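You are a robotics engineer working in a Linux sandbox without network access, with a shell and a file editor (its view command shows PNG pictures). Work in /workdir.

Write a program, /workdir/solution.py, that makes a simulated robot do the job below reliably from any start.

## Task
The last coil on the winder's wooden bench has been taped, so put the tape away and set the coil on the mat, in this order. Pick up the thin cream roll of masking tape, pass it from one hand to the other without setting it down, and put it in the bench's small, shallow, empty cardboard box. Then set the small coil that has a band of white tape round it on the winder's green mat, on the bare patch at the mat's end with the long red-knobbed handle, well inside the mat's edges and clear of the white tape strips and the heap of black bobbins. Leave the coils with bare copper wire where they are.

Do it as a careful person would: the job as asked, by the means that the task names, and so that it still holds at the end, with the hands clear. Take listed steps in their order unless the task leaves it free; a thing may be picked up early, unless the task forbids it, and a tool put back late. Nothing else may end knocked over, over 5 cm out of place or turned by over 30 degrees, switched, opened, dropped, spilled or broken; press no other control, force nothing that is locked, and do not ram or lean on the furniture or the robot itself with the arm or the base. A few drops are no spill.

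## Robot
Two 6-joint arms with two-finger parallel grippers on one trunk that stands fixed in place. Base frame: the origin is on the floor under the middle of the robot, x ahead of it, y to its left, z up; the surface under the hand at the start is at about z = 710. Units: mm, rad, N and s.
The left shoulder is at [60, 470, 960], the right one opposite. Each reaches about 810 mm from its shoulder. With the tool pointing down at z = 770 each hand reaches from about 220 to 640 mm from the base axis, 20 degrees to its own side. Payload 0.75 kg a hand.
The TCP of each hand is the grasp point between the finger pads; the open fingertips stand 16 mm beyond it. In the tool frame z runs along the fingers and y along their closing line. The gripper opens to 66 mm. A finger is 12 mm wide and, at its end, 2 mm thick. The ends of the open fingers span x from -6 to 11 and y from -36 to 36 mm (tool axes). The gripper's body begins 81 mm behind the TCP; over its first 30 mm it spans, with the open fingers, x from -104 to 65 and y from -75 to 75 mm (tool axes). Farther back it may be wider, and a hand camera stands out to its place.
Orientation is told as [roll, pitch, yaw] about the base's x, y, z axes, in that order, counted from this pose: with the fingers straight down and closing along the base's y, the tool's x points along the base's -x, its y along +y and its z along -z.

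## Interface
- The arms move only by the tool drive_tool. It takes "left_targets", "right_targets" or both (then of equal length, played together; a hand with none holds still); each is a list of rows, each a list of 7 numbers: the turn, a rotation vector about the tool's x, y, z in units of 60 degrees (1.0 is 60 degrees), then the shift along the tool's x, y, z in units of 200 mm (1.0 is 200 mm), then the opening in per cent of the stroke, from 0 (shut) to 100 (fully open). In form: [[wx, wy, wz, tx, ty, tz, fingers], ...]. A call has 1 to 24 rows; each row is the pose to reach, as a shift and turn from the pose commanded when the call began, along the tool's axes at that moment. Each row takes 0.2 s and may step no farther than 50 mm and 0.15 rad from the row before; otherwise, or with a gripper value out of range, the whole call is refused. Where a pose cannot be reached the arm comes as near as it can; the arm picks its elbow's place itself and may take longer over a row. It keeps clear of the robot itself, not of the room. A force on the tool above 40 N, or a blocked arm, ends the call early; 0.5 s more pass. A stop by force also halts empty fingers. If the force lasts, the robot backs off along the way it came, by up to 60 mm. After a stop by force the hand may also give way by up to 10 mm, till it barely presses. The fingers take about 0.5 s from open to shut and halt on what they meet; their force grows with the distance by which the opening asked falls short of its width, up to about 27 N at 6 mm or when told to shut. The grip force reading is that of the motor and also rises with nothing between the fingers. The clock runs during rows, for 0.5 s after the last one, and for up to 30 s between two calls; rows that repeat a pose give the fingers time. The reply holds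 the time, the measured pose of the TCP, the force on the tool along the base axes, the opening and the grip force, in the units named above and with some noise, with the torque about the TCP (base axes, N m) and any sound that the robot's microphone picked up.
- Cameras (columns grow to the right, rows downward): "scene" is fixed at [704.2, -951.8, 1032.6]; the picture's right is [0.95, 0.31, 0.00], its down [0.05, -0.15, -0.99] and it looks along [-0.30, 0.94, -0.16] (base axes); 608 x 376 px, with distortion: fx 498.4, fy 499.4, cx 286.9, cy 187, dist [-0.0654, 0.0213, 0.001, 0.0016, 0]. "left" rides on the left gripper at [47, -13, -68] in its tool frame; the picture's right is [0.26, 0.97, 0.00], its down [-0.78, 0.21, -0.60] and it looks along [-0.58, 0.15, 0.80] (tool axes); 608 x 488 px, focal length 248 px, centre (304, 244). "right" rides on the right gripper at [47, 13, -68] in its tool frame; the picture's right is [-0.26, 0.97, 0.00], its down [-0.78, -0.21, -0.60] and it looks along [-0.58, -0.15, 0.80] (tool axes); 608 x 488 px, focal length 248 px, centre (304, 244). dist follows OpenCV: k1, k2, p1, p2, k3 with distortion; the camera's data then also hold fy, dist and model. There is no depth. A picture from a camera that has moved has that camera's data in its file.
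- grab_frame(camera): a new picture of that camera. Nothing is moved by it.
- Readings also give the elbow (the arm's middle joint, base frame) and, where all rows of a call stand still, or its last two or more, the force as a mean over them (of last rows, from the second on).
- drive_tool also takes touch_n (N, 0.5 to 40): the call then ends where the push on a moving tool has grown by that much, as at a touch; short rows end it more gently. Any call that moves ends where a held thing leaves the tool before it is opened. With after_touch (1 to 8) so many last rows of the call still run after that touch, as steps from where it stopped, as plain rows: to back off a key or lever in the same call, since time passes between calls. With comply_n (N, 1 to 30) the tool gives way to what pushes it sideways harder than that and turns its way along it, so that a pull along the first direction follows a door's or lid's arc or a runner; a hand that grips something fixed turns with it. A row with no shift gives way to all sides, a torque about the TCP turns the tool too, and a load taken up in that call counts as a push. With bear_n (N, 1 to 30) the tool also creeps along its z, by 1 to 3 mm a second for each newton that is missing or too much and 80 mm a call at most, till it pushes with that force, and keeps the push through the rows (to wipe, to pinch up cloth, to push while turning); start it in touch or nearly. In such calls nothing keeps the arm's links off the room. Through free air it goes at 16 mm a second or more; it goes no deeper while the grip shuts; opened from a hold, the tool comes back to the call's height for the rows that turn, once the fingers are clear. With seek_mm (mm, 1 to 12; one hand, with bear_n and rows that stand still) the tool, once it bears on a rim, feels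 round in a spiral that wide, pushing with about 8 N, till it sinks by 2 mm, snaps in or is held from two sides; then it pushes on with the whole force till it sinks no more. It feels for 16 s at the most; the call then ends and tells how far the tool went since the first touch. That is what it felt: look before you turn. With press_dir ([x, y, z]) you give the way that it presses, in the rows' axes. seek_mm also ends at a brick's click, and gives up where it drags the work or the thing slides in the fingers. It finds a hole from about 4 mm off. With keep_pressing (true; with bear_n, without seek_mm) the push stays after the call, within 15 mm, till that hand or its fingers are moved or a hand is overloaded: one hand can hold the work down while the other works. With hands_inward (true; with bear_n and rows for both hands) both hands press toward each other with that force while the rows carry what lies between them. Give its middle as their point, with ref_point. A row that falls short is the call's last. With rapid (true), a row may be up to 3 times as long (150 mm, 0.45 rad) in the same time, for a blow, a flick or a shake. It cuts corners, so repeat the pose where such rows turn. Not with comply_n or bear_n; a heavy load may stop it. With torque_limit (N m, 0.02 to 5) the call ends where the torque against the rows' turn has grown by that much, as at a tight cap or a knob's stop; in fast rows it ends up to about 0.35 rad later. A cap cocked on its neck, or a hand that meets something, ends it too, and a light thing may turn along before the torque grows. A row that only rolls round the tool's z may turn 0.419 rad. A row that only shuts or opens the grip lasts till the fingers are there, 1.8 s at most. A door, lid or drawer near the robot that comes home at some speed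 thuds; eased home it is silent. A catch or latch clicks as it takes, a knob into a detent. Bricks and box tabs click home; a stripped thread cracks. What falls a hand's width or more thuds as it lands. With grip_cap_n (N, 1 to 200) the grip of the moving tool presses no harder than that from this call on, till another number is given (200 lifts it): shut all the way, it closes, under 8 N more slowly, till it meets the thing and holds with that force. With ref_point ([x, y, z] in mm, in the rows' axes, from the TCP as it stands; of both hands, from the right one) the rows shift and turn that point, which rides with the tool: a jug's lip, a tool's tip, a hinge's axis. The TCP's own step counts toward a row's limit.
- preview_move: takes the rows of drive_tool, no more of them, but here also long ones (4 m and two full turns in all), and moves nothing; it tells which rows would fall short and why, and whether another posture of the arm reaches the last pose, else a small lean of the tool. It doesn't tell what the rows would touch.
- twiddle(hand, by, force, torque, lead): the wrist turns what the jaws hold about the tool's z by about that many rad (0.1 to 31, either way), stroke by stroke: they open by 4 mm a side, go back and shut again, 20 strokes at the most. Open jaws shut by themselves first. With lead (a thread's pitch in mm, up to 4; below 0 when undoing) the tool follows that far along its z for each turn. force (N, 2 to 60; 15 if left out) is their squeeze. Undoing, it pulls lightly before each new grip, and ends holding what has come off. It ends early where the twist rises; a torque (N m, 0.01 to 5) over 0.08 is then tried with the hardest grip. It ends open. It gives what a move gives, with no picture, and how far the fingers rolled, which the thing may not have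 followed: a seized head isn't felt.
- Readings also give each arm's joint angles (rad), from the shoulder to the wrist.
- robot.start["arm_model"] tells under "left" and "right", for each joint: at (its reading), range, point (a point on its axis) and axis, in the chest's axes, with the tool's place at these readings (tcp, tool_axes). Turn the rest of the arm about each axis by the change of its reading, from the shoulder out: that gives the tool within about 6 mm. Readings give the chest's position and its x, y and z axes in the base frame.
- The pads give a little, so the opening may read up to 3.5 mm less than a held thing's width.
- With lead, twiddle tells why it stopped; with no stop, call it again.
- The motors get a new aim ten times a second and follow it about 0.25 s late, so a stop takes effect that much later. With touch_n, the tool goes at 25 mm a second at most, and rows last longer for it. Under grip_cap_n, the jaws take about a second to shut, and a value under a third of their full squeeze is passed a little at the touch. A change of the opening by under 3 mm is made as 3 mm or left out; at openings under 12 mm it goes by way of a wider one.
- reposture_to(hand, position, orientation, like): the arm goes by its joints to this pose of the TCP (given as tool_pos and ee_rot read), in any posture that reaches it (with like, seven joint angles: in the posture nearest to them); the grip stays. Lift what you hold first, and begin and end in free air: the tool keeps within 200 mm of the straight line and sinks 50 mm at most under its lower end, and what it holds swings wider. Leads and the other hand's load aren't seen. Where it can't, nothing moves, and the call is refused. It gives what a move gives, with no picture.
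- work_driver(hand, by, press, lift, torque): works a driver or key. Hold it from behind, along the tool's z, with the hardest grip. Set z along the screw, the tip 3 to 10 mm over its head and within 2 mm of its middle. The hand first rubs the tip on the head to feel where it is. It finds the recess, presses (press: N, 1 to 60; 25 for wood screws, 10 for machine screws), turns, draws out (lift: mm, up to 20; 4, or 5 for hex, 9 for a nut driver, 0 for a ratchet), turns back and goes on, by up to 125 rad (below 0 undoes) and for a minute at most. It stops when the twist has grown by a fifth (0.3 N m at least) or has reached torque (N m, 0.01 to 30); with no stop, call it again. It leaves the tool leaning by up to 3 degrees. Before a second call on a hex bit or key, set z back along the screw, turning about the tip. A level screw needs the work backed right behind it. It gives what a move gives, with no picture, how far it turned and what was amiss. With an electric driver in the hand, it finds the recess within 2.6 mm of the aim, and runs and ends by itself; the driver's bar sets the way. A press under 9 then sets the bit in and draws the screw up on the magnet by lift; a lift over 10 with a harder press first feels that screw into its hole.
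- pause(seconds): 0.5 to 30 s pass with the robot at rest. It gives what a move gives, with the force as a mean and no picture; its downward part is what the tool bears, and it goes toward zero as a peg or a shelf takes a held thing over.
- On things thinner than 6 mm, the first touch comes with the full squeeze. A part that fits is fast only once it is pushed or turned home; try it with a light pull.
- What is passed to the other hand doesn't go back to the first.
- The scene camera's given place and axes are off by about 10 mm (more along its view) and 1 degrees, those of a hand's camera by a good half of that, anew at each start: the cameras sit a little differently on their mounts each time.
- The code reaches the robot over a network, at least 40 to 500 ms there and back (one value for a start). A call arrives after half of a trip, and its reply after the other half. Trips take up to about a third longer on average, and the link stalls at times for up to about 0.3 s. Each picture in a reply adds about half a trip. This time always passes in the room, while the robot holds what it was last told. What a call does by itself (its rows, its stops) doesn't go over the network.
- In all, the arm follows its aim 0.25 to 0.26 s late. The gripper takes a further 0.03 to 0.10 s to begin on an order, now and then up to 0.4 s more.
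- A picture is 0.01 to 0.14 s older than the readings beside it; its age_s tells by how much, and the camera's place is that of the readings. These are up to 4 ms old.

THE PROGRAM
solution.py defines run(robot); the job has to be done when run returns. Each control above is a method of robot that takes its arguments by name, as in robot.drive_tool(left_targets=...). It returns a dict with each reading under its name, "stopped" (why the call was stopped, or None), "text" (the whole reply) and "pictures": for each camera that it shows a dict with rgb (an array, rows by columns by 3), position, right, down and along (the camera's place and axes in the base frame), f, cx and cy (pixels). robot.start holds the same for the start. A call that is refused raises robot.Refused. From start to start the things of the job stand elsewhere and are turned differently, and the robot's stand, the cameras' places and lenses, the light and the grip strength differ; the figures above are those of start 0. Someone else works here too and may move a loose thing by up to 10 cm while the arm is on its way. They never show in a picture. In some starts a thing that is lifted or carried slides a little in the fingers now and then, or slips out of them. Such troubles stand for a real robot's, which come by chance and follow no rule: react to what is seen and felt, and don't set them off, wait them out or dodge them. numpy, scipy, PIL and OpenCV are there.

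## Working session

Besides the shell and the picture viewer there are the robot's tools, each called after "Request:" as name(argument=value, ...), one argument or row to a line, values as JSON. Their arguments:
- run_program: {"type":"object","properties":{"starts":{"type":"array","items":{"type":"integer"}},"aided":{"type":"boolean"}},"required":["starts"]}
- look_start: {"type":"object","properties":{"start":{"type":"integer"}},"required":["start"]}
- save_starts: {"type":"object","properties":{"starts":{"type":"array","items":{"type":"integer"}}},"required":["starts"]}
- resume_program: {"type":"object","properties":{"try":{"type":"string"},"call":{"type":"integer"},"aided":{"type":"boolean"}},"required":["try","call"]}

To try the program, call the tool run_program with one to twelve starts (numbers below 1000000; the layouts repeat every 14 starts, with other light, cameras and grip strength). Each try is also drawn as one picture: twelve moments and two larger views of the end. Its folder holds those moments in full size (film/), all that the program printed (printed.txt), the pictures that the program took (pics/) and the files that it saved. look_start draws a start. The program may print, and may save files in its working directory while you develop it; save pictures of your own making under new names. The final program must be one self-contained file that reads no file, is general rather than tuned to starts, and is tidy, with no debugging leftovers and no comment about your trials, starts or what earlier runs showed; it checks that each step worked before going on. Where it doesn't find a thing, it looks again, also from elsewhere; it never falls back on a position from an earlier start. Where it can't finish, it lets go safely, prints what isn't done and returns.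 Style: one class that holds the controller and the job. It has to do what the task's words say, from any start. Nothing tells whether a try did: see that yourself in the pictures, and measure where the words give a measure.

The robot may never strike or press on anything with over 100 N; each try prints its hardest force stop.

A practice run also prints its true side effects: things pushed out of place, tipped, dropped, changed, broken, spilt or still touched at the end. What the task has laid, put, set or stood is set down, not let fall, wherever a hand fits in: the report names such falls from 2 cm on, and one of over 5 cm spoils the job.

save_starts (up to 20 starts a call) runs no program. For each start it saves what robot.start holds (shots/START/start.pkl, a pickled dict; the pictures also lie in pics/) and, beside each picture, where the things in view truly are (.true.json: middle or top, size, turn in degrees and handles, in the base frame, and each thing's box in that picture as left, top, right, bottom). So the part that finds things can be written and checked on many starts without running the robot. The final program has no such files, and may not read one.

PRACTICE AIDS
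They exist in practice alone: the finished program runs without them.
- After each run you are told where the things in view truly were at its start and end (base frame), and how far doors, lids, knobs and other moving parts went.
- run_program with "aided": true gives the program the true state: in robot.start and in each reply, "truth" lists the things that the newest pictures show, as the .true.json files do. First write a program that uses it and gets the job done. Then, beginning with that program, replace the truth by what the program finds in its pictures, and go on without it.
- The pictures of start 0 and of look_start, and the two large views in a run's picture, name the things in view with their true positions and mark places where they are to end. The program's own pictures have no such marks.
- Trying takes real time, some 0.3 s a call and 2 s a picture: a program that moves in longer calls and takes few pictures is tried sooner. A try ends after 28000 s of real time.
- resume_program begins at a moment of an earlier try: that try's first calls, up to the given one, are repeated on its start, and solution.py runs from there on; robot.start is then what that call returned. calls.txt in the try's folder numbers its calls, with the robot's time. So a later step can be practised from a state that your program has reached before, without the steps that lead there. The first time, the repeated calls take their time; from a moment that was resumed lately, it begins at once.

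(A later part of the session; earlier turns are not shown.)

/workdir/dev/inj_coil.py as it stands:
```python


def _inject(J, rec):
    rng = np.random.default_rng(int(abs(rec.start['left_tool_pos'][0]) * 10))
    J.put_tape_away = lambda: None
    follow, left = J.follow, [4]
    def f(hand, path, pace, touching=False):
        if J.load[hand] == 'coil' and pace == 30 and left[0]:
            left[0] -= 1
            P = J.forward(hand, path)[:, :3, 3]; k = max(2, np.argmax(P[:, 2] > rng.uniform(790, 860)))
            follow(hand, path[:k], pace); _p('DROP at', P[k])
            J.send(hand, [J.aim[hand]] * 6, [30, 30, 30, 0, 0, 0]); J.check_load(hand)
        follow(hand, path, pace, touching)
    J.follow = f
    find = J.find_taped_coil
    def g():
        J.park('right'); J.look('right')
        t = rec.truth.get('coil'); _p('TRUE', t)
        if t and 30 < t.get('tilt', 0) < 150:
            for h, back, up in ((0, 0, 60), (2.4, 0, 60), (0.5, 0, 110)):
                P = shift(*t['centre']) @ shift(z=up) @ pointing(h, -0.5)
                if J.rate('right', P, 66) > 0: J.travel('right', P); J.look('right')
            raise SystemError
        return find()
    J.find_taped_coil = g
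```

Request:
run_program(
  starts=[0,5,8],
  aided=true,
)

```text
start 0: the program ran to its end; ended at 505 s after 179 calls; force stops 0; side effects: none; picture: runs/014_start0/film.png
truly, at the start (base frame, mm): started masking tape roll middle [550.0, -203.0, 714.0], turned -63.0 degrees; empty packing box middle [328.0, 27.0, 745.0], turned -28.0 degrees; taped coil middle [428.0, -291.0, 719.0], turned -122.0 degrees; green mat top [655.0, -305.0, 800.0], turned -90.0 degrees; tape strip middle [610.0, 17.0, 800.0], turned -87.0 degrees; tape strip middle [609.0, -27.0, 800.0], turned -86.0 degrees; tape strip middle [609.0, -41.0, 800.0], turned -86.0 degrees; wound coil middle [698.0, -326.0, 937.0], turned -90.0 degrees; wound coil middle [698.0, 74.0, 937.0], turned -90.0 degrees; wound coil middle [698.0, -26.0, 937.0], turned -90.0 degrees; loosely wound reject coil middle [259.0, -420.0, 719.0], turned -90.0 degrees; tape strip end middle [678.0, 23.0, 805.0], turned to 71.7 degrees (shut 0.0, open 110.0); wound coil middle [698.0, 174.0, 937.0], turned -90.0 degrees; wound coil middle [698.0, -126.0, 937.0], turned -90.0 degrees; tape strip end middle [681.0, -62.0, 800.0], turned to -0.0 degrees (shut 0.0, open 110.0); wound coil middle [698.0, -226.0, 937.0], turned -90.0 degrees
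truly, at the end (base frame, mm): started masking tape roll middle [550.0, -203.0, 714.0], turned -63.0 degrees; empty packing box middle [328.0, 27.0, 745.0], turned -28.0 degrees; green mat top [655.0, -305.0, 800.0], turned -90.0 degrees; tape strip middle [607.0, -225.0, 800.0], turned -85.0 degrees; loosely wound reject coil middle [259.0, -420.0, 719.0], turned -90.0 degrees; wound coil middle [698.0, -326.0, 937.0], turned -90.0 degrees; tape strip middle [608.0, -203.0, 800.0], turned -85.0 degrees; brown scrap box middle [603.0, 356.0, 780.0], turned -86.0 degrees; tape strip length middle [620.0, -224.0, 800.0], turned to -0.1 degrees (shut 0.0, open 110.0); tape strip length middle [620.0, -202.0, 800.0], turned to -0.1 degrees (shut 0.0, open 110.0); tape strip length middle [632.0, -223.0, 800.0], turned to 0.1 degrees (shut 0.0, open 110.0); wound coil middle [698.0, -226.0, 937.0], turned -90.0 degrees; tape strip length middle [632.0, -201.0, 800.0], turned to 0.1 degrees (shut 0.0, open 110.0); tape strip length middle [643.0, -222.0, 800.0], turned to 0.0 degrees (shut 0.0, open 110.0); tape strip middle [607.0, 163.0, 800.0], turned -86.0 degrees; tape strip length middle [644.0, -200.0, 800.0], turned to -0.0 degrees (shut 0.0, open 110.0)
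truly, parts that move: tape strip end turns from 0 (shut) to 110 (open) degrees: 71.7 at the start, 71.7 to 71.7 on the way, 71.7 at the end; tape strip end turns from 0 (shut) to 110 (open) degrees: -0 at the start, -0 to -0 on the way, -0 at the end; turret clamp lever turns from 0 (shut) to 55 (open) degrees: -0 at the start, -0 to -0 on the way, -0 at the end; emergency stop knob slides from 0 (shut) to 7 (open) mm: 0 at the start, 0 to 0 on the way, 0 at the end; red stop button slides from 0 (shut) to 4 (open) mm: -0 at the start, -0 to -0 on the way, -0 at the end; green start button slides from 0 (shut) to 4 (open) mm: -0 at the start, -0 to -0 on the way, -0 at the end; tape strip length turns from 0 (shut) to 110 (open) degrees: -0.1 at the start, -0.1 to -0.1 on the way, -0.1 at the end; tape strip length turns from 0 (shut) to 110 (open) degrees: -0.1 at the start, -0.1 to -0.1 on the way, -0.1 at the end
Trouble: the coil is not in the right hand
Trouble: the taped coil was not found
Trouble: the taped coil was not found
Trouble: the taped coil was not found
Trouble: the taped coil was not found
Trouble: the taped coil was not found
Not done: the coil is not on the mat (the taped coil was not found).

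start 5: the program ran to its end; ended at 463 s after 173 calls; force stops 0; side effects: none; picture: runs/014_start5/film.png
truly, at the start (base frame, mm): started masking tape roll middle [356.0, -92.0, 714.0], turned 15.0 degrees; empty packing box middle [381.0, 162.0, 745.0], turned 52.0 degrees; taped coil middle [328.0, -194.0, 719.0], turned 169.0 degrees; green mat top [605.0, -205.0, 800.0], turned -90.0 degrees; tape strip middle [557.0, 88.0, 800.0], turned -87.0 degrees; tape strip middle [559.0, 73.0, 800.0], turned -86.0 degrees; tape strip middle [559.0, 59.0, 800.0], turned -86.0 degrees; tape strip middle [559.0, 44.0, 800.0], turned -86.0 degrees; tape strip middle [558.0, 103.0, 800.0], turned -87.0 degrees; tape strip middle [557.0, 30.0, 800.0], turned -86.0 degrees; tape strip middle [556.0, 132.0, 800.0], turned -87.0 degrees; tape strip middle [560.0, 117.0, 800.0], turned -87.0 degrees; tape strip middle [557.0, 15.0, 800.0], turned -86.0 degrees; tape strip length middle [569.0, 89.0, 800.0], turned to -0.1 degrees (shut 0.0, open 110.0); tape strip length middle [571.0, 74.0, 800.0], turned to -0.1 degrees (shut 0.0, open 110.0); tape strip length middle [571.0, 59.0, 800.0], turned to -0.1 degrees (shut 0.0, open 110.0)
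truly, at the end (base frame, mm): started masking tape roll middle [356.0, -91.0, 714.0], turned 16.0 degrees; empty packing box middle [381.0, 162.0, 745.0], turned 52.0 degrees; taped coil middle [393.0, -135.0, 724.0], turned -141.0 degrees; green mat top [605.0, -205.0, 800.0], turned -90.0 degrees; tape strip middle [557.0, 263.0, 800.0], turned -86.0 degrees; tape strip middle [559.0, 249.0, 800.0], turned -86.0 degrees; wound coil middle [648.0, 274.0, 937.0], turned -90.0 degrees; tape strip length middle [569.0, 264.0, 800.0], turned to -0.1 degrees (shut 0.0, open 110.0); tape strip middle [560.0, 234.0, 800.0], turned -86.0 degrees; tape strip length middle [571.0, 250.0, 800.0], turned to -0.1 degrees (shut 0.0, open 110.0); tape strip middle [559.0, 220.0, 800.0], turned -86.0 degrees; tape strip length middle [581.0, 265.0, 800.0], turned to 0.1 degrees (shut 0.0, open 110.0); tape strip length middle [572.0, 235.0, 800.0], turned to -0.1 degrees (shut 0.0, open 110.0); tape strip middle [558.0, 206.0, 800.0], turned -86.0 degrees; tape strip length middle [571.0, 221.0, 800.0], turned to -0.1 degrees (shut 0.0, open 110.0); tape strip length middle [583.0, 250.0, 800.0], turned to 0.1 degrees (shut 0.0, open 110.0)
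truly, parts that move: tape strip length turns from 0 (shut) to 110 (open) degrees: -0.1 at the start, -0.1 to -0.1 on the way, -0.1 at the end; tape strip length turns from 0 (shut) to 110 (open) degrees: -0.1 at the start, -0.1 to -0.1 on the way, -0.1 at the end; tape strip length turns from 0 (shut) to 110 (open) degrees: -0.1 at the start, -0.1 to -0.1 on the way, -0.1 at the end; turret clamp lever turns from 0 (shut) to 55 (open) degrees: -0 at the start, -0 to -0 on the way, -0 at the end; tape strip length turns from 0 (shut) to 110 (open) degrees: -0.1 at the start, -0.1 to -0.1 on the way, -0.1 at the end; tape strip length turns from 0 (shut) to 110 (open) degrees: -0.1 at the start, -0.1 to -0.1 on the way, -0.1 at the end; tape strip length turns from 0 (shut) to 110 (open) degrees: -0.1 at the start, -0.1 to -0.1 on the way, -0.1 at the end; tape strip length turns from 0 (shut) to 110 (open) degrees: -0.1 at the start, -0.1 to -0.1 on the way, -0.1 at the end
Trouble: the coil is not in the right hand
Trouble: the taped coil was not found
Trouble: the taped coil was not found
Trouble: the taped coil was not found
Trouble: the taped coil was not found
Trouble: the taped coil was not found
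Not done: the coil is not on the mat (the taped coil was not found).

start 8: the program ran to its end; ended at 157 s after 58 calls; force stops 0; side effects: none; picture: runs/014_start8/film.png
truly, at the start (base frame, mm): started masking tape roll middle [382.0, -224.0, 714.0], turned -155.0 degrees; empty packing box middle [371.0, 90.0, 745.0], turned 161.0 degrees; taped coil middle [478.0, -316.0, 719.0], turned -5.0 degrees; green mat top [605.0, -305.0, 800.0], turned -90.0 degrees; loosely wound reject coil middle [328.0, -420.0, 719.0], turned -90.0 degrees; wound coil middle [648.0, -326.0, 937.0], turned -90.0 degrees; wound coil middle [648.0, -226.0, 937.0], turned -90.0 degrees; wound coil middle [648.0, 74.0, 937.0], turned -90.0 degrees; wound coil middle [648.0, -26.0, 937.0], turned -90.0 degrees; tape strip middle [557.0, -70.0, 800.0], turned -86.0 degrees; tape strip middle [557.0, -85.0, 800.0], turned -86.0 degrees; tape strip middle [560.0, -100.0, 800.0], turned -86.0 degrees; wound coil middle [648.0, 174.0, 937.0], turned -90.0 degrees; wound coil middle [648.0, -126.0, 937.0], turned -90.0 degrees; tape strip length middle [572.0, -128.0, 800.0], turned to -0.1 degrees (shut 0.0, open 110.0); tape strip length middle [584.0, -112.0, 800.0], turned to 0.1 degrees (shut 0.0, open 110.0)
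truly, at the end (base frame, mm): started masking tape roll middle [382.0, -224.0, 714.0], turned -155.0 degrees; empty packing box middle [371.0, 90.0, 745.0], turned 161.0 degrees; taped coil middle [538.0, -241.0, 719.0], turned -5.0 degrees; green mat top [605.0, -305.0, 800.0], turned -90.0 degrees; wound coil middle [648.0, -326.0, 937.0], turned -90.0 degrees; tape strip middle [557.0, -225.0, 800.0], turned -85.0 degrees; brown scrap box middle [553.0, 356.0, 780.0], turned -86.0 degrees; wound coil middle [648.0, -226.0, 937.0], turned -90.0 degrees; tape strip length middle [570.0, -224.0, 800.0], turned to -0.1 degrees (shut 0.0, open 110.0); tape strip middle [558.0, -203.0, 800.0], turned -85.0 degrees; tape strip length middle [582.0, -223.0, 800.0], turned to 0.1 degrees (shut 0.0, open 110.0); tape strip length middle [570.0, -202.0, 800.0], turned to -0.1 degrees (shut 0.0, open 110.0); loosely wound reject coil middle [328.0, -420.0, 719.0], turned -90.0 degrees; tape strip length middle [582.0, -201.0, 800.0], turned to 0.1 degrees (shut 0.0, open 110.0); tape strip length middle [593.0, -222.0, 800.0], turned to 0.0 degrees (shut 0.0, open 110.0); turret clamp lever middle [672.0, 270.0, 914.0], turned to -0.0 degrees (shut 0.0, open 55.0)
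truly, parts that move: tape strip length turns from 0 (shut) to 110 (open) degrees: -0.1 at the start, -0.1 to -0.1 on the way, -0.1 at the end; tape strip length turns from 0 (shut) to 110 (open) degrees: 0.1 at the start, 0.1 to 0.1 on the way, 0.1 at the end; turret clamp lever turns from 0 (shut) to 55 (open) degrees: -0 at the start, -0 to -0 on the way, -0 at the end; emergency stop knob slides from 0 (shut) to 7 (open) mm: 0 at the start, 0 to 0 on the way, 0 at the end; green start button slides from 0 (shut) to 4 (open) mm: -0 at the start, -0 to -0 on the way, -0 at the end; tape strip length turns from 0 (shut) to 110 (open) degrees: -0.1 at the start, -0.1 to -0.1 on the way, -0.1 at the end; tape strip length turns from 0 (shut) to 110 (open) degrees: -0.1 at the start, -0.1 to -0.1 on the way, -0.1 at the end; tape strip length turns from 0 (shut) to 110 (open) degrees: 0.1 at the start, 0.1 to 0.1 on the way, 0.1 at the end
Trouble: the coil is not in the right hand
Trouble: there is no free way to take the coil to the mat
Trouble: there is no free way to take the coil to the mat
Trouble: there is no free way to take the coil to the mat
Trouble: there is no free way to take the coil to the mat
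Trouble: there is no free way to take the coil to the mat
Not done: the coil is not on the mat (there is no free way to take the coil to the mat).
```

```bash
cd /workdir && wc -l main.py devtail.py dev/inj_coil.py && sed -n 1,420p main.py
```

```text
 1201 main.py
   99 devtail.py
   25 dev/inj_coil.py
 1325 total
"""Put the masking tape in the box by way of both hands, then set the taped coil on the mat.

The hand cameras find the things by their outlines. One Kalman filter holds the places of the
things together with the arms' joint errors and the cameras' mounts, so that every picture also
calibrates the robot. Poses are 4 x 4 matrices in the base frame, in mm and rad.
"""
import functools
import itertools
from types import SimpleNamespace

import cv2
import numpy as np
from numpy.linalg import inv, norm
from scipy.spatial.distance import cdist
from scipy.spatial.transform import Rotation

SIDE = {"left": 1, "right": -1}
OTHER = {"left": "right", "right": "left"}
DOWN = np.diag([-1.0, 1.0, -1.0, 1.0])

# The robot: stroke, usable joint range, and the outline of an open fingertip in the tool frame.
STROKE = 66.0
TIP_X, TIP_Z = 4.0, 16.0
JOINT_LOW = np.array([-2.0, -0.9, 0.7, -2.95, 0.25, -2.95])
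JOINT_HIGH = np.array([2.0, 1.17, 2.8, 2.95, 2.05, 2.95])
FINGERTIP = np.array([[12.1, 39.2, 2.3], [9.3, 33.3, 16.3], [-0.8, 33.0, 15.7], [-5.1, 33.9, 1.7]])
FINGER_PARTS = (((17.5, (-2.5, 11), 2), (-30, (-19, 21), 20)),  # Cuts: z, span in x, thickness.
                ((-30, (-19, 21), 20), (-42, (-22, 26), 24), (-64, (-22, 26), 24)))

# The things. Each one's frame lies in its top face; the mat's at its front corner by the handle.
BENCH_Z = 710.0
ROLL_OUTER, ROLL_INNER, ROLL_WALL, ROLL_HEIGHT = 46.0, 38.0, 42.0, 8.0
SQUASH = 0.87  # A gripped roll shrinks to this along the fingers' closing line, its frame's y.
OTHER_FACE = np.array([[1, 0, 0, 0], [0, -1, 0, 0], [0, 0, -1, -ROLL_HEIGHT], [0, 0, 0, 1]])
BOX_LENGTH, BOX_WIDTH, BOX_HEIGHT, BOX_FLOOR = 80.0, 60.0, 70.0, 4.0
MAT_HEIGHT, MAT_LENGTH = 90.0, 600.0
COIL_HEIGHT = 19.0
HELD = (4, 1.5, 4, 0.07, 0.15, 0.01)  # The spread of a thing's pose in the fingers.


# ---------------------------------------------------------------- geometry

def unit(vectors):
    return vectors / np.maximum(norm(vectors, axis=-1, keepdims=True), 1e-9)


def shift(x=0.0, y=0.0, z=0.0):
    pose = np.eye(4)
    pose[:3, 3] = x, y, z
    return pose


def spin(axis, angles):
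    """Turns about the axis "x", "y" or "z"."""
    i, j = {"x": (1, 2), "y": (2, 0), "z": (0, 1)}[axis]
    poses = np.tile(np.eye(4), np.shape(angles) + (1, 1))
    poses[..., i, i] = poses[..., j, j] = np.cos(angles)
    poses[..., j, i], poses[..., i, j] = np.sin(angles), -np.sin(angles)
    return poses


def frame(values):
    """Poses from six numbers each: a shift and a rotation vector."""
    flat = np.reshape(values, (-1, 6))
    poses = np.tile(np.eye(4), (len(flat), 1, 1))
    poses[:, :3, 3] = flat[:, :3]
    poses[:, :3, :3] = Rotation.from_rotvec(np.array(flat[:, 3:])).as_matrix()
    return poses.reshape(np.shape(values)[:-1] + (4, 4))


def apply(poses, points):
    return points @ np.swapaxes(poses[..., :3, :3], -1, -2) + poses[..., None, :3, 3]


def gap(a, b):
    return norm(a[:3, 3] - b[:3, 3])


def pointing(heading, tilt=0.0):
    """The tool pointing down, then tipped toward the heading; its camera is at the rear."""
    return spin("z", heading) @ spin("y", -tilt) @ DOWN


def pinch(heading, tilt):
    """The tool pose that has the lowest corner of its fingertips on the plane z = 0."""
    return shift(z=5 * abs(np.sin(tilt))) @ pointing(heading, tilt) @ shift(-TIP_X, 0, -TIP_Z)


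def all_round(count):
    return np.arange(count) * 2 * np.pi / count


def straight_edge(a, b, count):
    """Outline rows (a point and the way to its bright side) of an edge bright on its left."""
    a, b = np.array([*a, 0.0]), np.array([*b, 0.0])
    points = a + (b - a) * np.linspace(0, 1, count + 2)[1:-1, None]
    return np.c_[points, np.tile(np.cross([0, 0, 1], unit(b - a)), (count, 1))]


def rectangle(x, y, count):
    """The outline of a rectangle that is bright outside."""
    corners = [(x, y), (x, -y), (-x, -y), (-x, y), (x, y)]
    return np.vstack([straight_edge(a, b, count) for a, b in zip(corners, corners[1:])])


RADII = spin("z", all_round(36))[:, :3, 0]
OUTLINES = {
    "roll": np.r_[np.c_[ROLL_OUTER * RADII, -RADII], np.c_[ROLL_INNER * RADII, RADII]],
    "box": rectangle(BOX_LENGTH, BOX_WIDTH, 16),
    "mat": np.r_[straight_edge((0, 0), (130, 0), 16), straight_edge((0, 160), (0, 0), 16),
                 straight_edge((0, MAT_LENGTH), (0, 200), 32)],
}


# ---------------------------------------------------------------- pictures

def pixels(view, points):
    """The pixels of points given in the camera's frame."""
    return points[..., :2] / np.maximum(points[..., 2:], 1.0) * view.focal + view.centre


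def read(image, where):
    """The image between its pixels; zero outside it."""
    flat = np.clip(where, -9, 9999).astype(np.float32).reshape(-1, where.shape[-2], 2)
    values = cv2.remap(image, flat[..., 0], flat[..., 1], cv2.INTER_LINEAR)
    return values.reshape(where.shape[:-1] + image.shape[2:])


def disc(radius):
    return cv2.getStructuringElement(cv2.MORPH_ELLIPSE, (2 * radius + 1, 2 * radius + 1))


def hide(view, pose, corners):
    """Mark the part of the picture that a convex body covers."""
    where = pixels(view, apply(inv(view.pose) @ pose, corners))
    cv2.fillConvexPoly(view.clear, cv2.convexHull(where.astype(np.int32)), 0)


def chart(view, plane, half, step):
    """A grid in a plane, and the pixels that show it."""
    x, y = np.meshgrid(*(np.arange(-h, h + step / 2, step) for h in half), indexing="ij")
    grid = np.dstack([x, y, 0 * x])
    return grid, pixels(view, apply(inv(view.pose) @ plane, grid))


def edge_pixels(view, local, points, tangents):
    """The pixels of edge points, and the edges' normals in the picture."""
    where = pixels(view, apply(local, points))
    along = unit(pixels(view, apply(local, points + 0.1 * tangents)) - where)
    return where, along[:, ::-1] * [1, -1]


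def snap(image, where, normals, reach):
    """The steepest rise of the image along each normal: its pixel and its slope."""
    offsets = np.linspace(-1, 1, 41) * np.reshape(reach, (-1, 1)) * np.ones((len(where), 1))
    line = where[:, None] + offsets[..., None] * normals[:, None]
    slope = read(image, line + normals[:, None] / 2) - read(image, line - normals[:, None] / 2)
    peak = slope.argmax(1)
    near = abs(offsets - offsets[np.arange(len(peak)), peak, None]) < 1.5
    weight = (slope - 0.7 * slope.max(1, keepdims=True)).clip(0) * near + 1e-9
    found = where + normals * ((weight * offsets).sum(1) / weight.sum(1))[:, None]
    return found, slope.max(1) * (peak > 0) * (peak < 40)


def scan(view, image, outline, plane, half, yaws, contrast):
    """The poses in a part of a plane at which the image's edges fit an outline best."""
    step = 2.5
    cells = np.round(apply(spin("z", yaws), outline[:, :3])[..., :2] / step).astype(int)
    ways = np.round(np.add.outer(yaws, np.arctan2(outline[:, 4], outline[:, 3])) * 18 / np.pi).astype(int) % 36
    pad = abs(cells).max((0, 1))
    grid, where = chart(view, plane, half + pad * step, step)
    dx, dy = np.gradient(cv2.GaussianBlur(read(image, where), (0, 0), 0.5))
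    hidden = cv2.erode(read(view.clear, where), disc(1)) < 0.99
    size = np.hypot(dx, dy) + 1e-6
    answers = {}
    for way in np.unique(ways):
        x, y, _ = RADII[way].astype(np.float32)
        answer = np.minimum(size / contrast, 1) * ((dx * x + dy * y) / size * 8 - 7).clip(0)
        answer[hidden] = 0.3
        answers[way] = cv2.dilate(answer, np.ones((3, 3)))
    rows, columns = hidden.shape - 2 * pad
    scores = np.zeros((len(yaws), rows, columns), np.float32)
    for score, turned_cells, turned_ways in zip(scores, cells, ways):
        for (i, j), way in zip(turned_cells + pad, turned_ways):
            score += answers[way][i:i + rows, j:j + columns]
    poses = []
    while len(poses) < 4 and scores.max() > 0.45 * len(outline):
        k, i, j = np.unravel_index(scores.argmax(), scores.shape)
        poses.append(plane @ shift(*grid[i + pad[0], j + pad[1]]) @ spin("z", yaws[k]))
        scores[:, max(i - 2, 0):i + 3, max(j - 2, 0):j + 3] = 0
    return poses


def trace(view, image, outline, pose, least):
    """Fit an outline to the edges near a pose. None where too few of them show."""
    points, bright = outline[:, :3], outline[:, 3:]
    tangents = np.cross(bright, [0, 0, 1])
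    local, moved = inv(view.pose) @ pose, np.zeros(6)
    stiffness = np.diag(np.array([15, 15, 15, 0.08, 0.08, 0.08]) ** -2.0)
    for reach in (6, 3.5, 2):
        here = local @ frame(moved)
        where, normals = edge_pixels(view, here, points, tangents)
        scale = ((pixels(view, apply(here, points + bright)) - where) * normals).sum(1)
        found, slope = snap(image, where, normals, np.clip(reach * scale, 1.5, 18))
        shown = (read(view.clear, where) > 0.99) & (scale > 0.15)
        good = shown & (slope > least) & (read(view.clear, found) > 0.99)
        if good.sum() < 12:
            return None
        tolerance = np.maximum(0.5 * scale, 0.9)
        for _ in range(5):
            trials = local @ frame(moved + 1e-4 * np.eye(7, 6, -1))
            miss = ((pixels(view, apply(trials, points)) - found) * normals).sum(-1)
            slopes = (miss[1:] - miss[0]) / 1e-4
            weighted = slopes * good / (1 + (miss[0] / tolerance * 3 / reach) ** 2)
            moved -= np.linalg.solve(weighted @ slopes.T + stiffness,
                                     weighted @ miss[0] + stiffness @ moved)
    good &= abs(miss[0]) < tolerance
    return SimpleNamespace(pose=pose @ frame(moved), good=good, shown=shown, points=points[good],
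                           found=found[good], normals=normals[good])


def is_cardboard(view, fit):
    """Whether a seen rim is evenly brown on both sides of its edge."""
    rim = OUTLINES["box"][fit.shown]
    points = np.r_[rim[:, :3] - 3 * rim[:, 3:], rim[:, :3] + 3 * rim[:, 3:]]
    where = pixels(view, apply(inv(view.pose) @ fit.pose, points))
    red, _, blue = read(view.rgb, where)[read(view.clear, where) > 0.99].T
    least, usual = np.percentile((red - blue) / (red + blue + 10), [8, 50]) if len(red) else (0, 0)
    return least > max(0.6 * usual, 0.08)


def is_mat(view, fit):
    """Whether the mat's end, if it is among the seen edges, has no more green beyond it."""
    end = OUTLINES["mat"][:16]
    points = np.vstack([end[:, :3] - out * end[:, 3:] for out in (10, 18, 35, 55)])
    where = pixels(view, apply(inv(view.pose) @ fit.pose, points))
    beyond = read(view.green, where)[read(view.clear, where) > 0.99]
    return not fit.good[:16].any() or len(beyond) >= 10 and np.mean(beyond > 0.2) < 0.08


def find_outline(view, name, plane, half, yaws, expected=False):
    """The best sighting of the roll, box or mat, or None. Less will do where it is expected."""
    image, least, cover, share, test = {"roll": (view.light, 0.05, 0.36, 0.65, None),
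                                        "box": (view.light, 0.02, 0.5, 0.82, is_cardboard),
                                        "mat": (view.green, 0.05, 0.25, 0.6, is_mat)}[name]
    if expected:
        cover, share = 0.27, 0.65
    outline = OUTLINES[name]
    fits = [trace(view, image, outline, pose, least)
            for pose in scan(view, image, outline, plane, half, np.array(yaws), 2.5 * least)]
    fits = [fit for fit in fits
            if fit and fit.good.mean() >= cover and fit.good.sum() >= share * fit.shown.sum()
            and unit((inv(fit.pose) @ view.pose)[:3, 3] - fit.points.mean(0))[2] > 0.4
            and (test is None or test(view, fit))]
    return max(fits, key=lambda fit: 3 * fit.good.sum() - 2 * fit.shown.sum(), default=None)


def find_held_roll(view, pose):
    """The gripped roll near a pose, by a narrowing random search for its edges of either shade."""
    local = inv(view.pose) @ pose
    eye, rim = inv(local)[:3, 3], OUTLINES["roll"] * [1, SQUASH, 1, SQUASH, 1, 1]
    near, far = sorted((0, -ROLL_HEIGHT), key=lambda z: abs(eye[2] - z))
    wall_shows = (unit(eye - rim[:, :3]) * rim[:, 3:]).sum(1) < -0.15
    edges = np.r_[rim + near * np.eye(6)[2], rim[wall_shows] + far * np.eye(6)[2]]
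    points = edges[:, :3]
    _, normals = edge_pixels(view, local, points, np.cross(edges[:, 3:], [0, 0, 1]))
    scale = view.focal / norm(eye)
    random, spread = np.random.default_rng(0), np.array([5, 5, 5, 0.1, 0.15, 0.03, 0.015])
    best = np.zeros((1, 7))
    for width, size in ((2.0, 1), (1.6, 0.5), (1.3, 0.3), (1.0, 0.2), (0.8, 0.12), (0.6, 0.08), (0.5, 0.05)):
        image = cv2.GaussianBlur(view.colour, (0, 0), 0.4 * width * scale)
        trials = random.choice(best, 1500) + size * spread * random.normal(size=(1500, 7))
        poses = local @ frame(trials[:, :6])
        poses[:, :3, 1] *= 1 + trials[:, 6:]
        where, step = pixels(view, apply(poses, points)), max(width * scale, 1) * normals
        shown = read(view.clear, where) > 0.99
        sharp = np.tanh(norm(read(image, where + step) - read(image, where - step), axis=2) / 0.2)
        order = np.argsort(0.4 * norm(trials / spread, axis=1) ** 2 - np.where(shown, sharp, 0.5).sum(1))
        best = trials[order[:30]]
    top = order[0]
    good = shown[top] & (sharp[top] > 0.5)
    points = points * [1, 1 + trials[top, 6], 1]
    return SimpleNamespace(pose=pose @ frame(trials[top, :6]), good=good, shown=shown[top], points=points[good],
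                           found=where[top, good], normals=normals[good])


def find_fingertip(view, local, side):
    """The dark outline of one open fingertip, in the form that trace gives."""
    corners = FINGERTIP * [1, side, 1]
    parts = np.linspace(0, 1, 9)[1:-1, None]
    points = np.vstack([a + (b - a) * parts for a, b in zip(corners, corners[1:])])
    tangents = -side * np.repeat(unit(np.diff(corners, axis=0)), len(parts), 0)
    where, normals = edge_pixels(view, local, points, tangents)
    trials = where + np.mgrid[-45:46, -45:46].reshape(2, -1).T[:, None]
    inside, outside = (read(view.light, trials + k * normals) for k in (-2, 2))
    where = trials[((outside - inside).clip(-0.4, 0.4) - 0.2 * inside).mean(1).argmax()]
    found, slope = snap(view.grey, where, normals, 3)
    good = slope > 5
    if good.reshape(3, -1).sum(1).min() < 5:
        return None
    return SimpleNamespace(points=points[good], found=found[good], normals=normals[good])


@functools.lru_cache(maxsize=None)
def coil_pattern(yaw, flange):
    """A coil from above at 0.75 mm a pixel: a flange of this shade, bright plate and black hole."""
    x, y = np.mgrid[-16:16.01:0.25, -16:16.01:0.25]
    a, b = abs(x * np.cos(yaw) + y * np.sin(yaw)), abs(y * np.cos(yaw) - x * np.sin(yaw))
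    pattern = np.where(np.hypot((a - 4).clip(0), (b - 3).clip(0)) < 9, flange, 0.5)
    pattern[(a < 12) & (b < 5.25)] = 0.9
    pattern[(a < 3.75) & (b < 3.75)] = 0.0
    return cv2.blur(pattern.astype(np.float32), (5, 5))[7:-7:3, 7:-7:3]


def match_coil(view, near, half):
    """The top of an upright coil near a pose, and how well it fits (up to 1)."""
    grid, where = chart(view, near, (half + 15, half + 15), 0.75)
    top = np.sqrt(read(view.grey, where))
    best, pose = -1.0, near
    for yaw, flange in itertools.product(all_round(48)[:24], (0.3, 0.8)):
        pattern = coil_pattern(yaw, flange)
        _, score, _, (j, i) = cv2.minMaxLoc(cv2.matchTemplate(top, pattern, cv2.TM_CCOEFF_NORMED))
        if score > best:
            middle = grid[i + len(pattern) // 2, j + len(pattern) // 2]
            best, pose = score, near @ shift(*middle) @ spin("z", yaw)
    return pose, best


# ---------------------------------------------------------------- the controller and the job

class TapeAndCoilJob:
    def __init__(self, robot):
        self.robot = robot
        self.reading = robot.start
        self.slots, self.anchors = {}, {}
        self.state, self.cov = np.zeros(0), np.zeros((0, 0))
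        self.arms, self.joints, self.aim, self.wood = {}, {}, {}, {}
        self.trim = {hand: np.zeros(6) for hand in SIDE}
        self.opening = {hand: STROKE for hand in SIDE}
        self.load = {hand: None for hand in SIDE}
        self.coils = []
        self.taker = self.bare_spot = self.coil_goal = None
        self.admit("bench", None, shift(z=BENCH_Z), (0, 0, 6, 0, 0, 0))
        for hand in SIDE:
            self.set_up_arm(hand)

    # ------------------------------------------------------------ kinematics

    def set_up_arm(self, hand):
        """Take an arm's lengths and camera mount from the start, with their likely errors."""
        model = self.reading["arm_model"][hand]
        shoulder, elbow, wrist = np.array(model["point"])[[1, 3, 5]]
        upper, ahead = elbow - shoulder, unit((wrist - shoulder)[:2])
        self.arms[hand] = SimpleNamespace(
            shoulder=shoulder + self.reading["chest position"], upper=norm(upper),
            fore=norm(wrist - elbow), hand=norm(model["tcp"] - wrist),
            bend=np.arctan2(upper[:2] @ ahead, upper[2]) - model["at"][1])
        tool = self.read_tool(hand)
        self.joints[hand] = self.inverse(hand, tool)[0]
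        mount = inv(tool) @ self.read_camera(self.reading["pictures"][hand])
        self.admit(hand + " camera", hand, mount, (5, 5, 9, 0.009, 0.009, 0.009))
        self.admit(hand, None, None, (0.015, 0.015, 0.02, 0.045, 0.045, 0.06))
        tips = self.forward(hand, self.joints[hand] + 1e-4 * np.eye(7, 6, -1))[:, :3, 3]
        slopes, slot = (tips[1:] - tips[0]) / 1e-4, self.slots[hand]
        self.cov[slot, slot] = inv(inv(self.cov[slot, slot]) + slopes @ slopes.T / 6 ** 2)

    def read_tool(self, hand):
        turn = Rotation.from_euler("xyz", self.reading[hand + "_ee_rot"]).as_rotvec()
        return frame(np.r_[self.reading[hand + "_tool_pos"], turn]) @ DOWN

    @staticmethod
    def read_camera(picture):
        axes = np.array([picture["right"], picture["down"], picture["along"]]).T
        return frame(np.r_[picture["position"], Rotation.from_matrix(axes).as_rotvec()])

    def elbow(self, hand, joints):
        """The frame at the elbow, with its z along the forearm."""
        arm = self.arms[hand]
        return (shift(*arm.shoulder) @ spin("z", joints[..., 0]) @ spin("y", joints[..., 1] + arm.bend)
                @ shift(z=arm.upper) @ spin("y", joints[..., 2] - arm.bend))

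    def forward(self, hand, joints):
        arm = self.arms[hand]
        return (self.elbow(hand, joints) @ shift(z=arm.fore) @ spin("z", joints[..., 3])
                @ spin("y", joints[..., 4]) @ spin("z", joints[..., 5]) @ shift(z=arm.hand))

    def inverse(self, hand, poses):
        """The joint angles for tool poses, and how far they stay inside the usable range."""
        arm = self.arms[hand]
        x, y, z = np.moveaxis(poses[..., :3, 3] - arm.hand * poses[..., :3, 2] - arm.shoulder, -1, 0)
        cosine = (x * x + y * y + z * z - arm.upper ** 2 - arm.fore ** 2) / (2 * arm.upper * arm.fore)
        fold = np.arccos(np.clip(cosine, -1, 1))
        inner = np.arctan2(arm.fore * np.sin(fold), arm.upper + arm.fore * np.cos(fold))
        first = np.stack([np.arctan2(y, x), np.arctan2(np.hypot(x, y), z) - inner - arm.bend,
                          fold + arm.bend], -1)
        rest = inv(self.elbow(hand, first)) @ poses
        last = np.stack([np.arctan2(rest[..., 1, 2], rest[..., 0, 2]),
                         np.arccos(np.clip(rest[..., 2, 2], -1, 1)),
                         np.arctan2(rest[..., 2, 1], -rest[..., 2, 0])], -1)
        joints = np.concatenate([first, last], -1)
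        slack = np.minimum(joints - JOINT_LOW, JOINT_HIGH - joints).min(-1)
        return joints, slack - np.maximum(cosine - 1, 0)

    # ------------------------------------------------------------ the filter

    def admit(self, name, parent, anchor, spread):
        """Start a thing's estimate anew: its pose on its parent and the spread of that pose."""
        if name not in self.slots:
            self.slots[name] = slice(len(self.state), len(self.state) + 6)
            self.state, self.cov = np.pad(self.state, (0, 6)), np.pad(self.cov, (0, 6))
        slot = self.slots[name]
        self.anchors[name] = parent, anchor
        self.state[slot] = self.cov[slot] = self.cov[:, slot] = 0
        self.loosen(name, spread)

    def loosen(self, name, spread):
        slot = self.slots[name]
        self.cov[slot, slot] += np.diag(np.square(spread) * np.ones(6))

    def pose(self, name, states=None):
```

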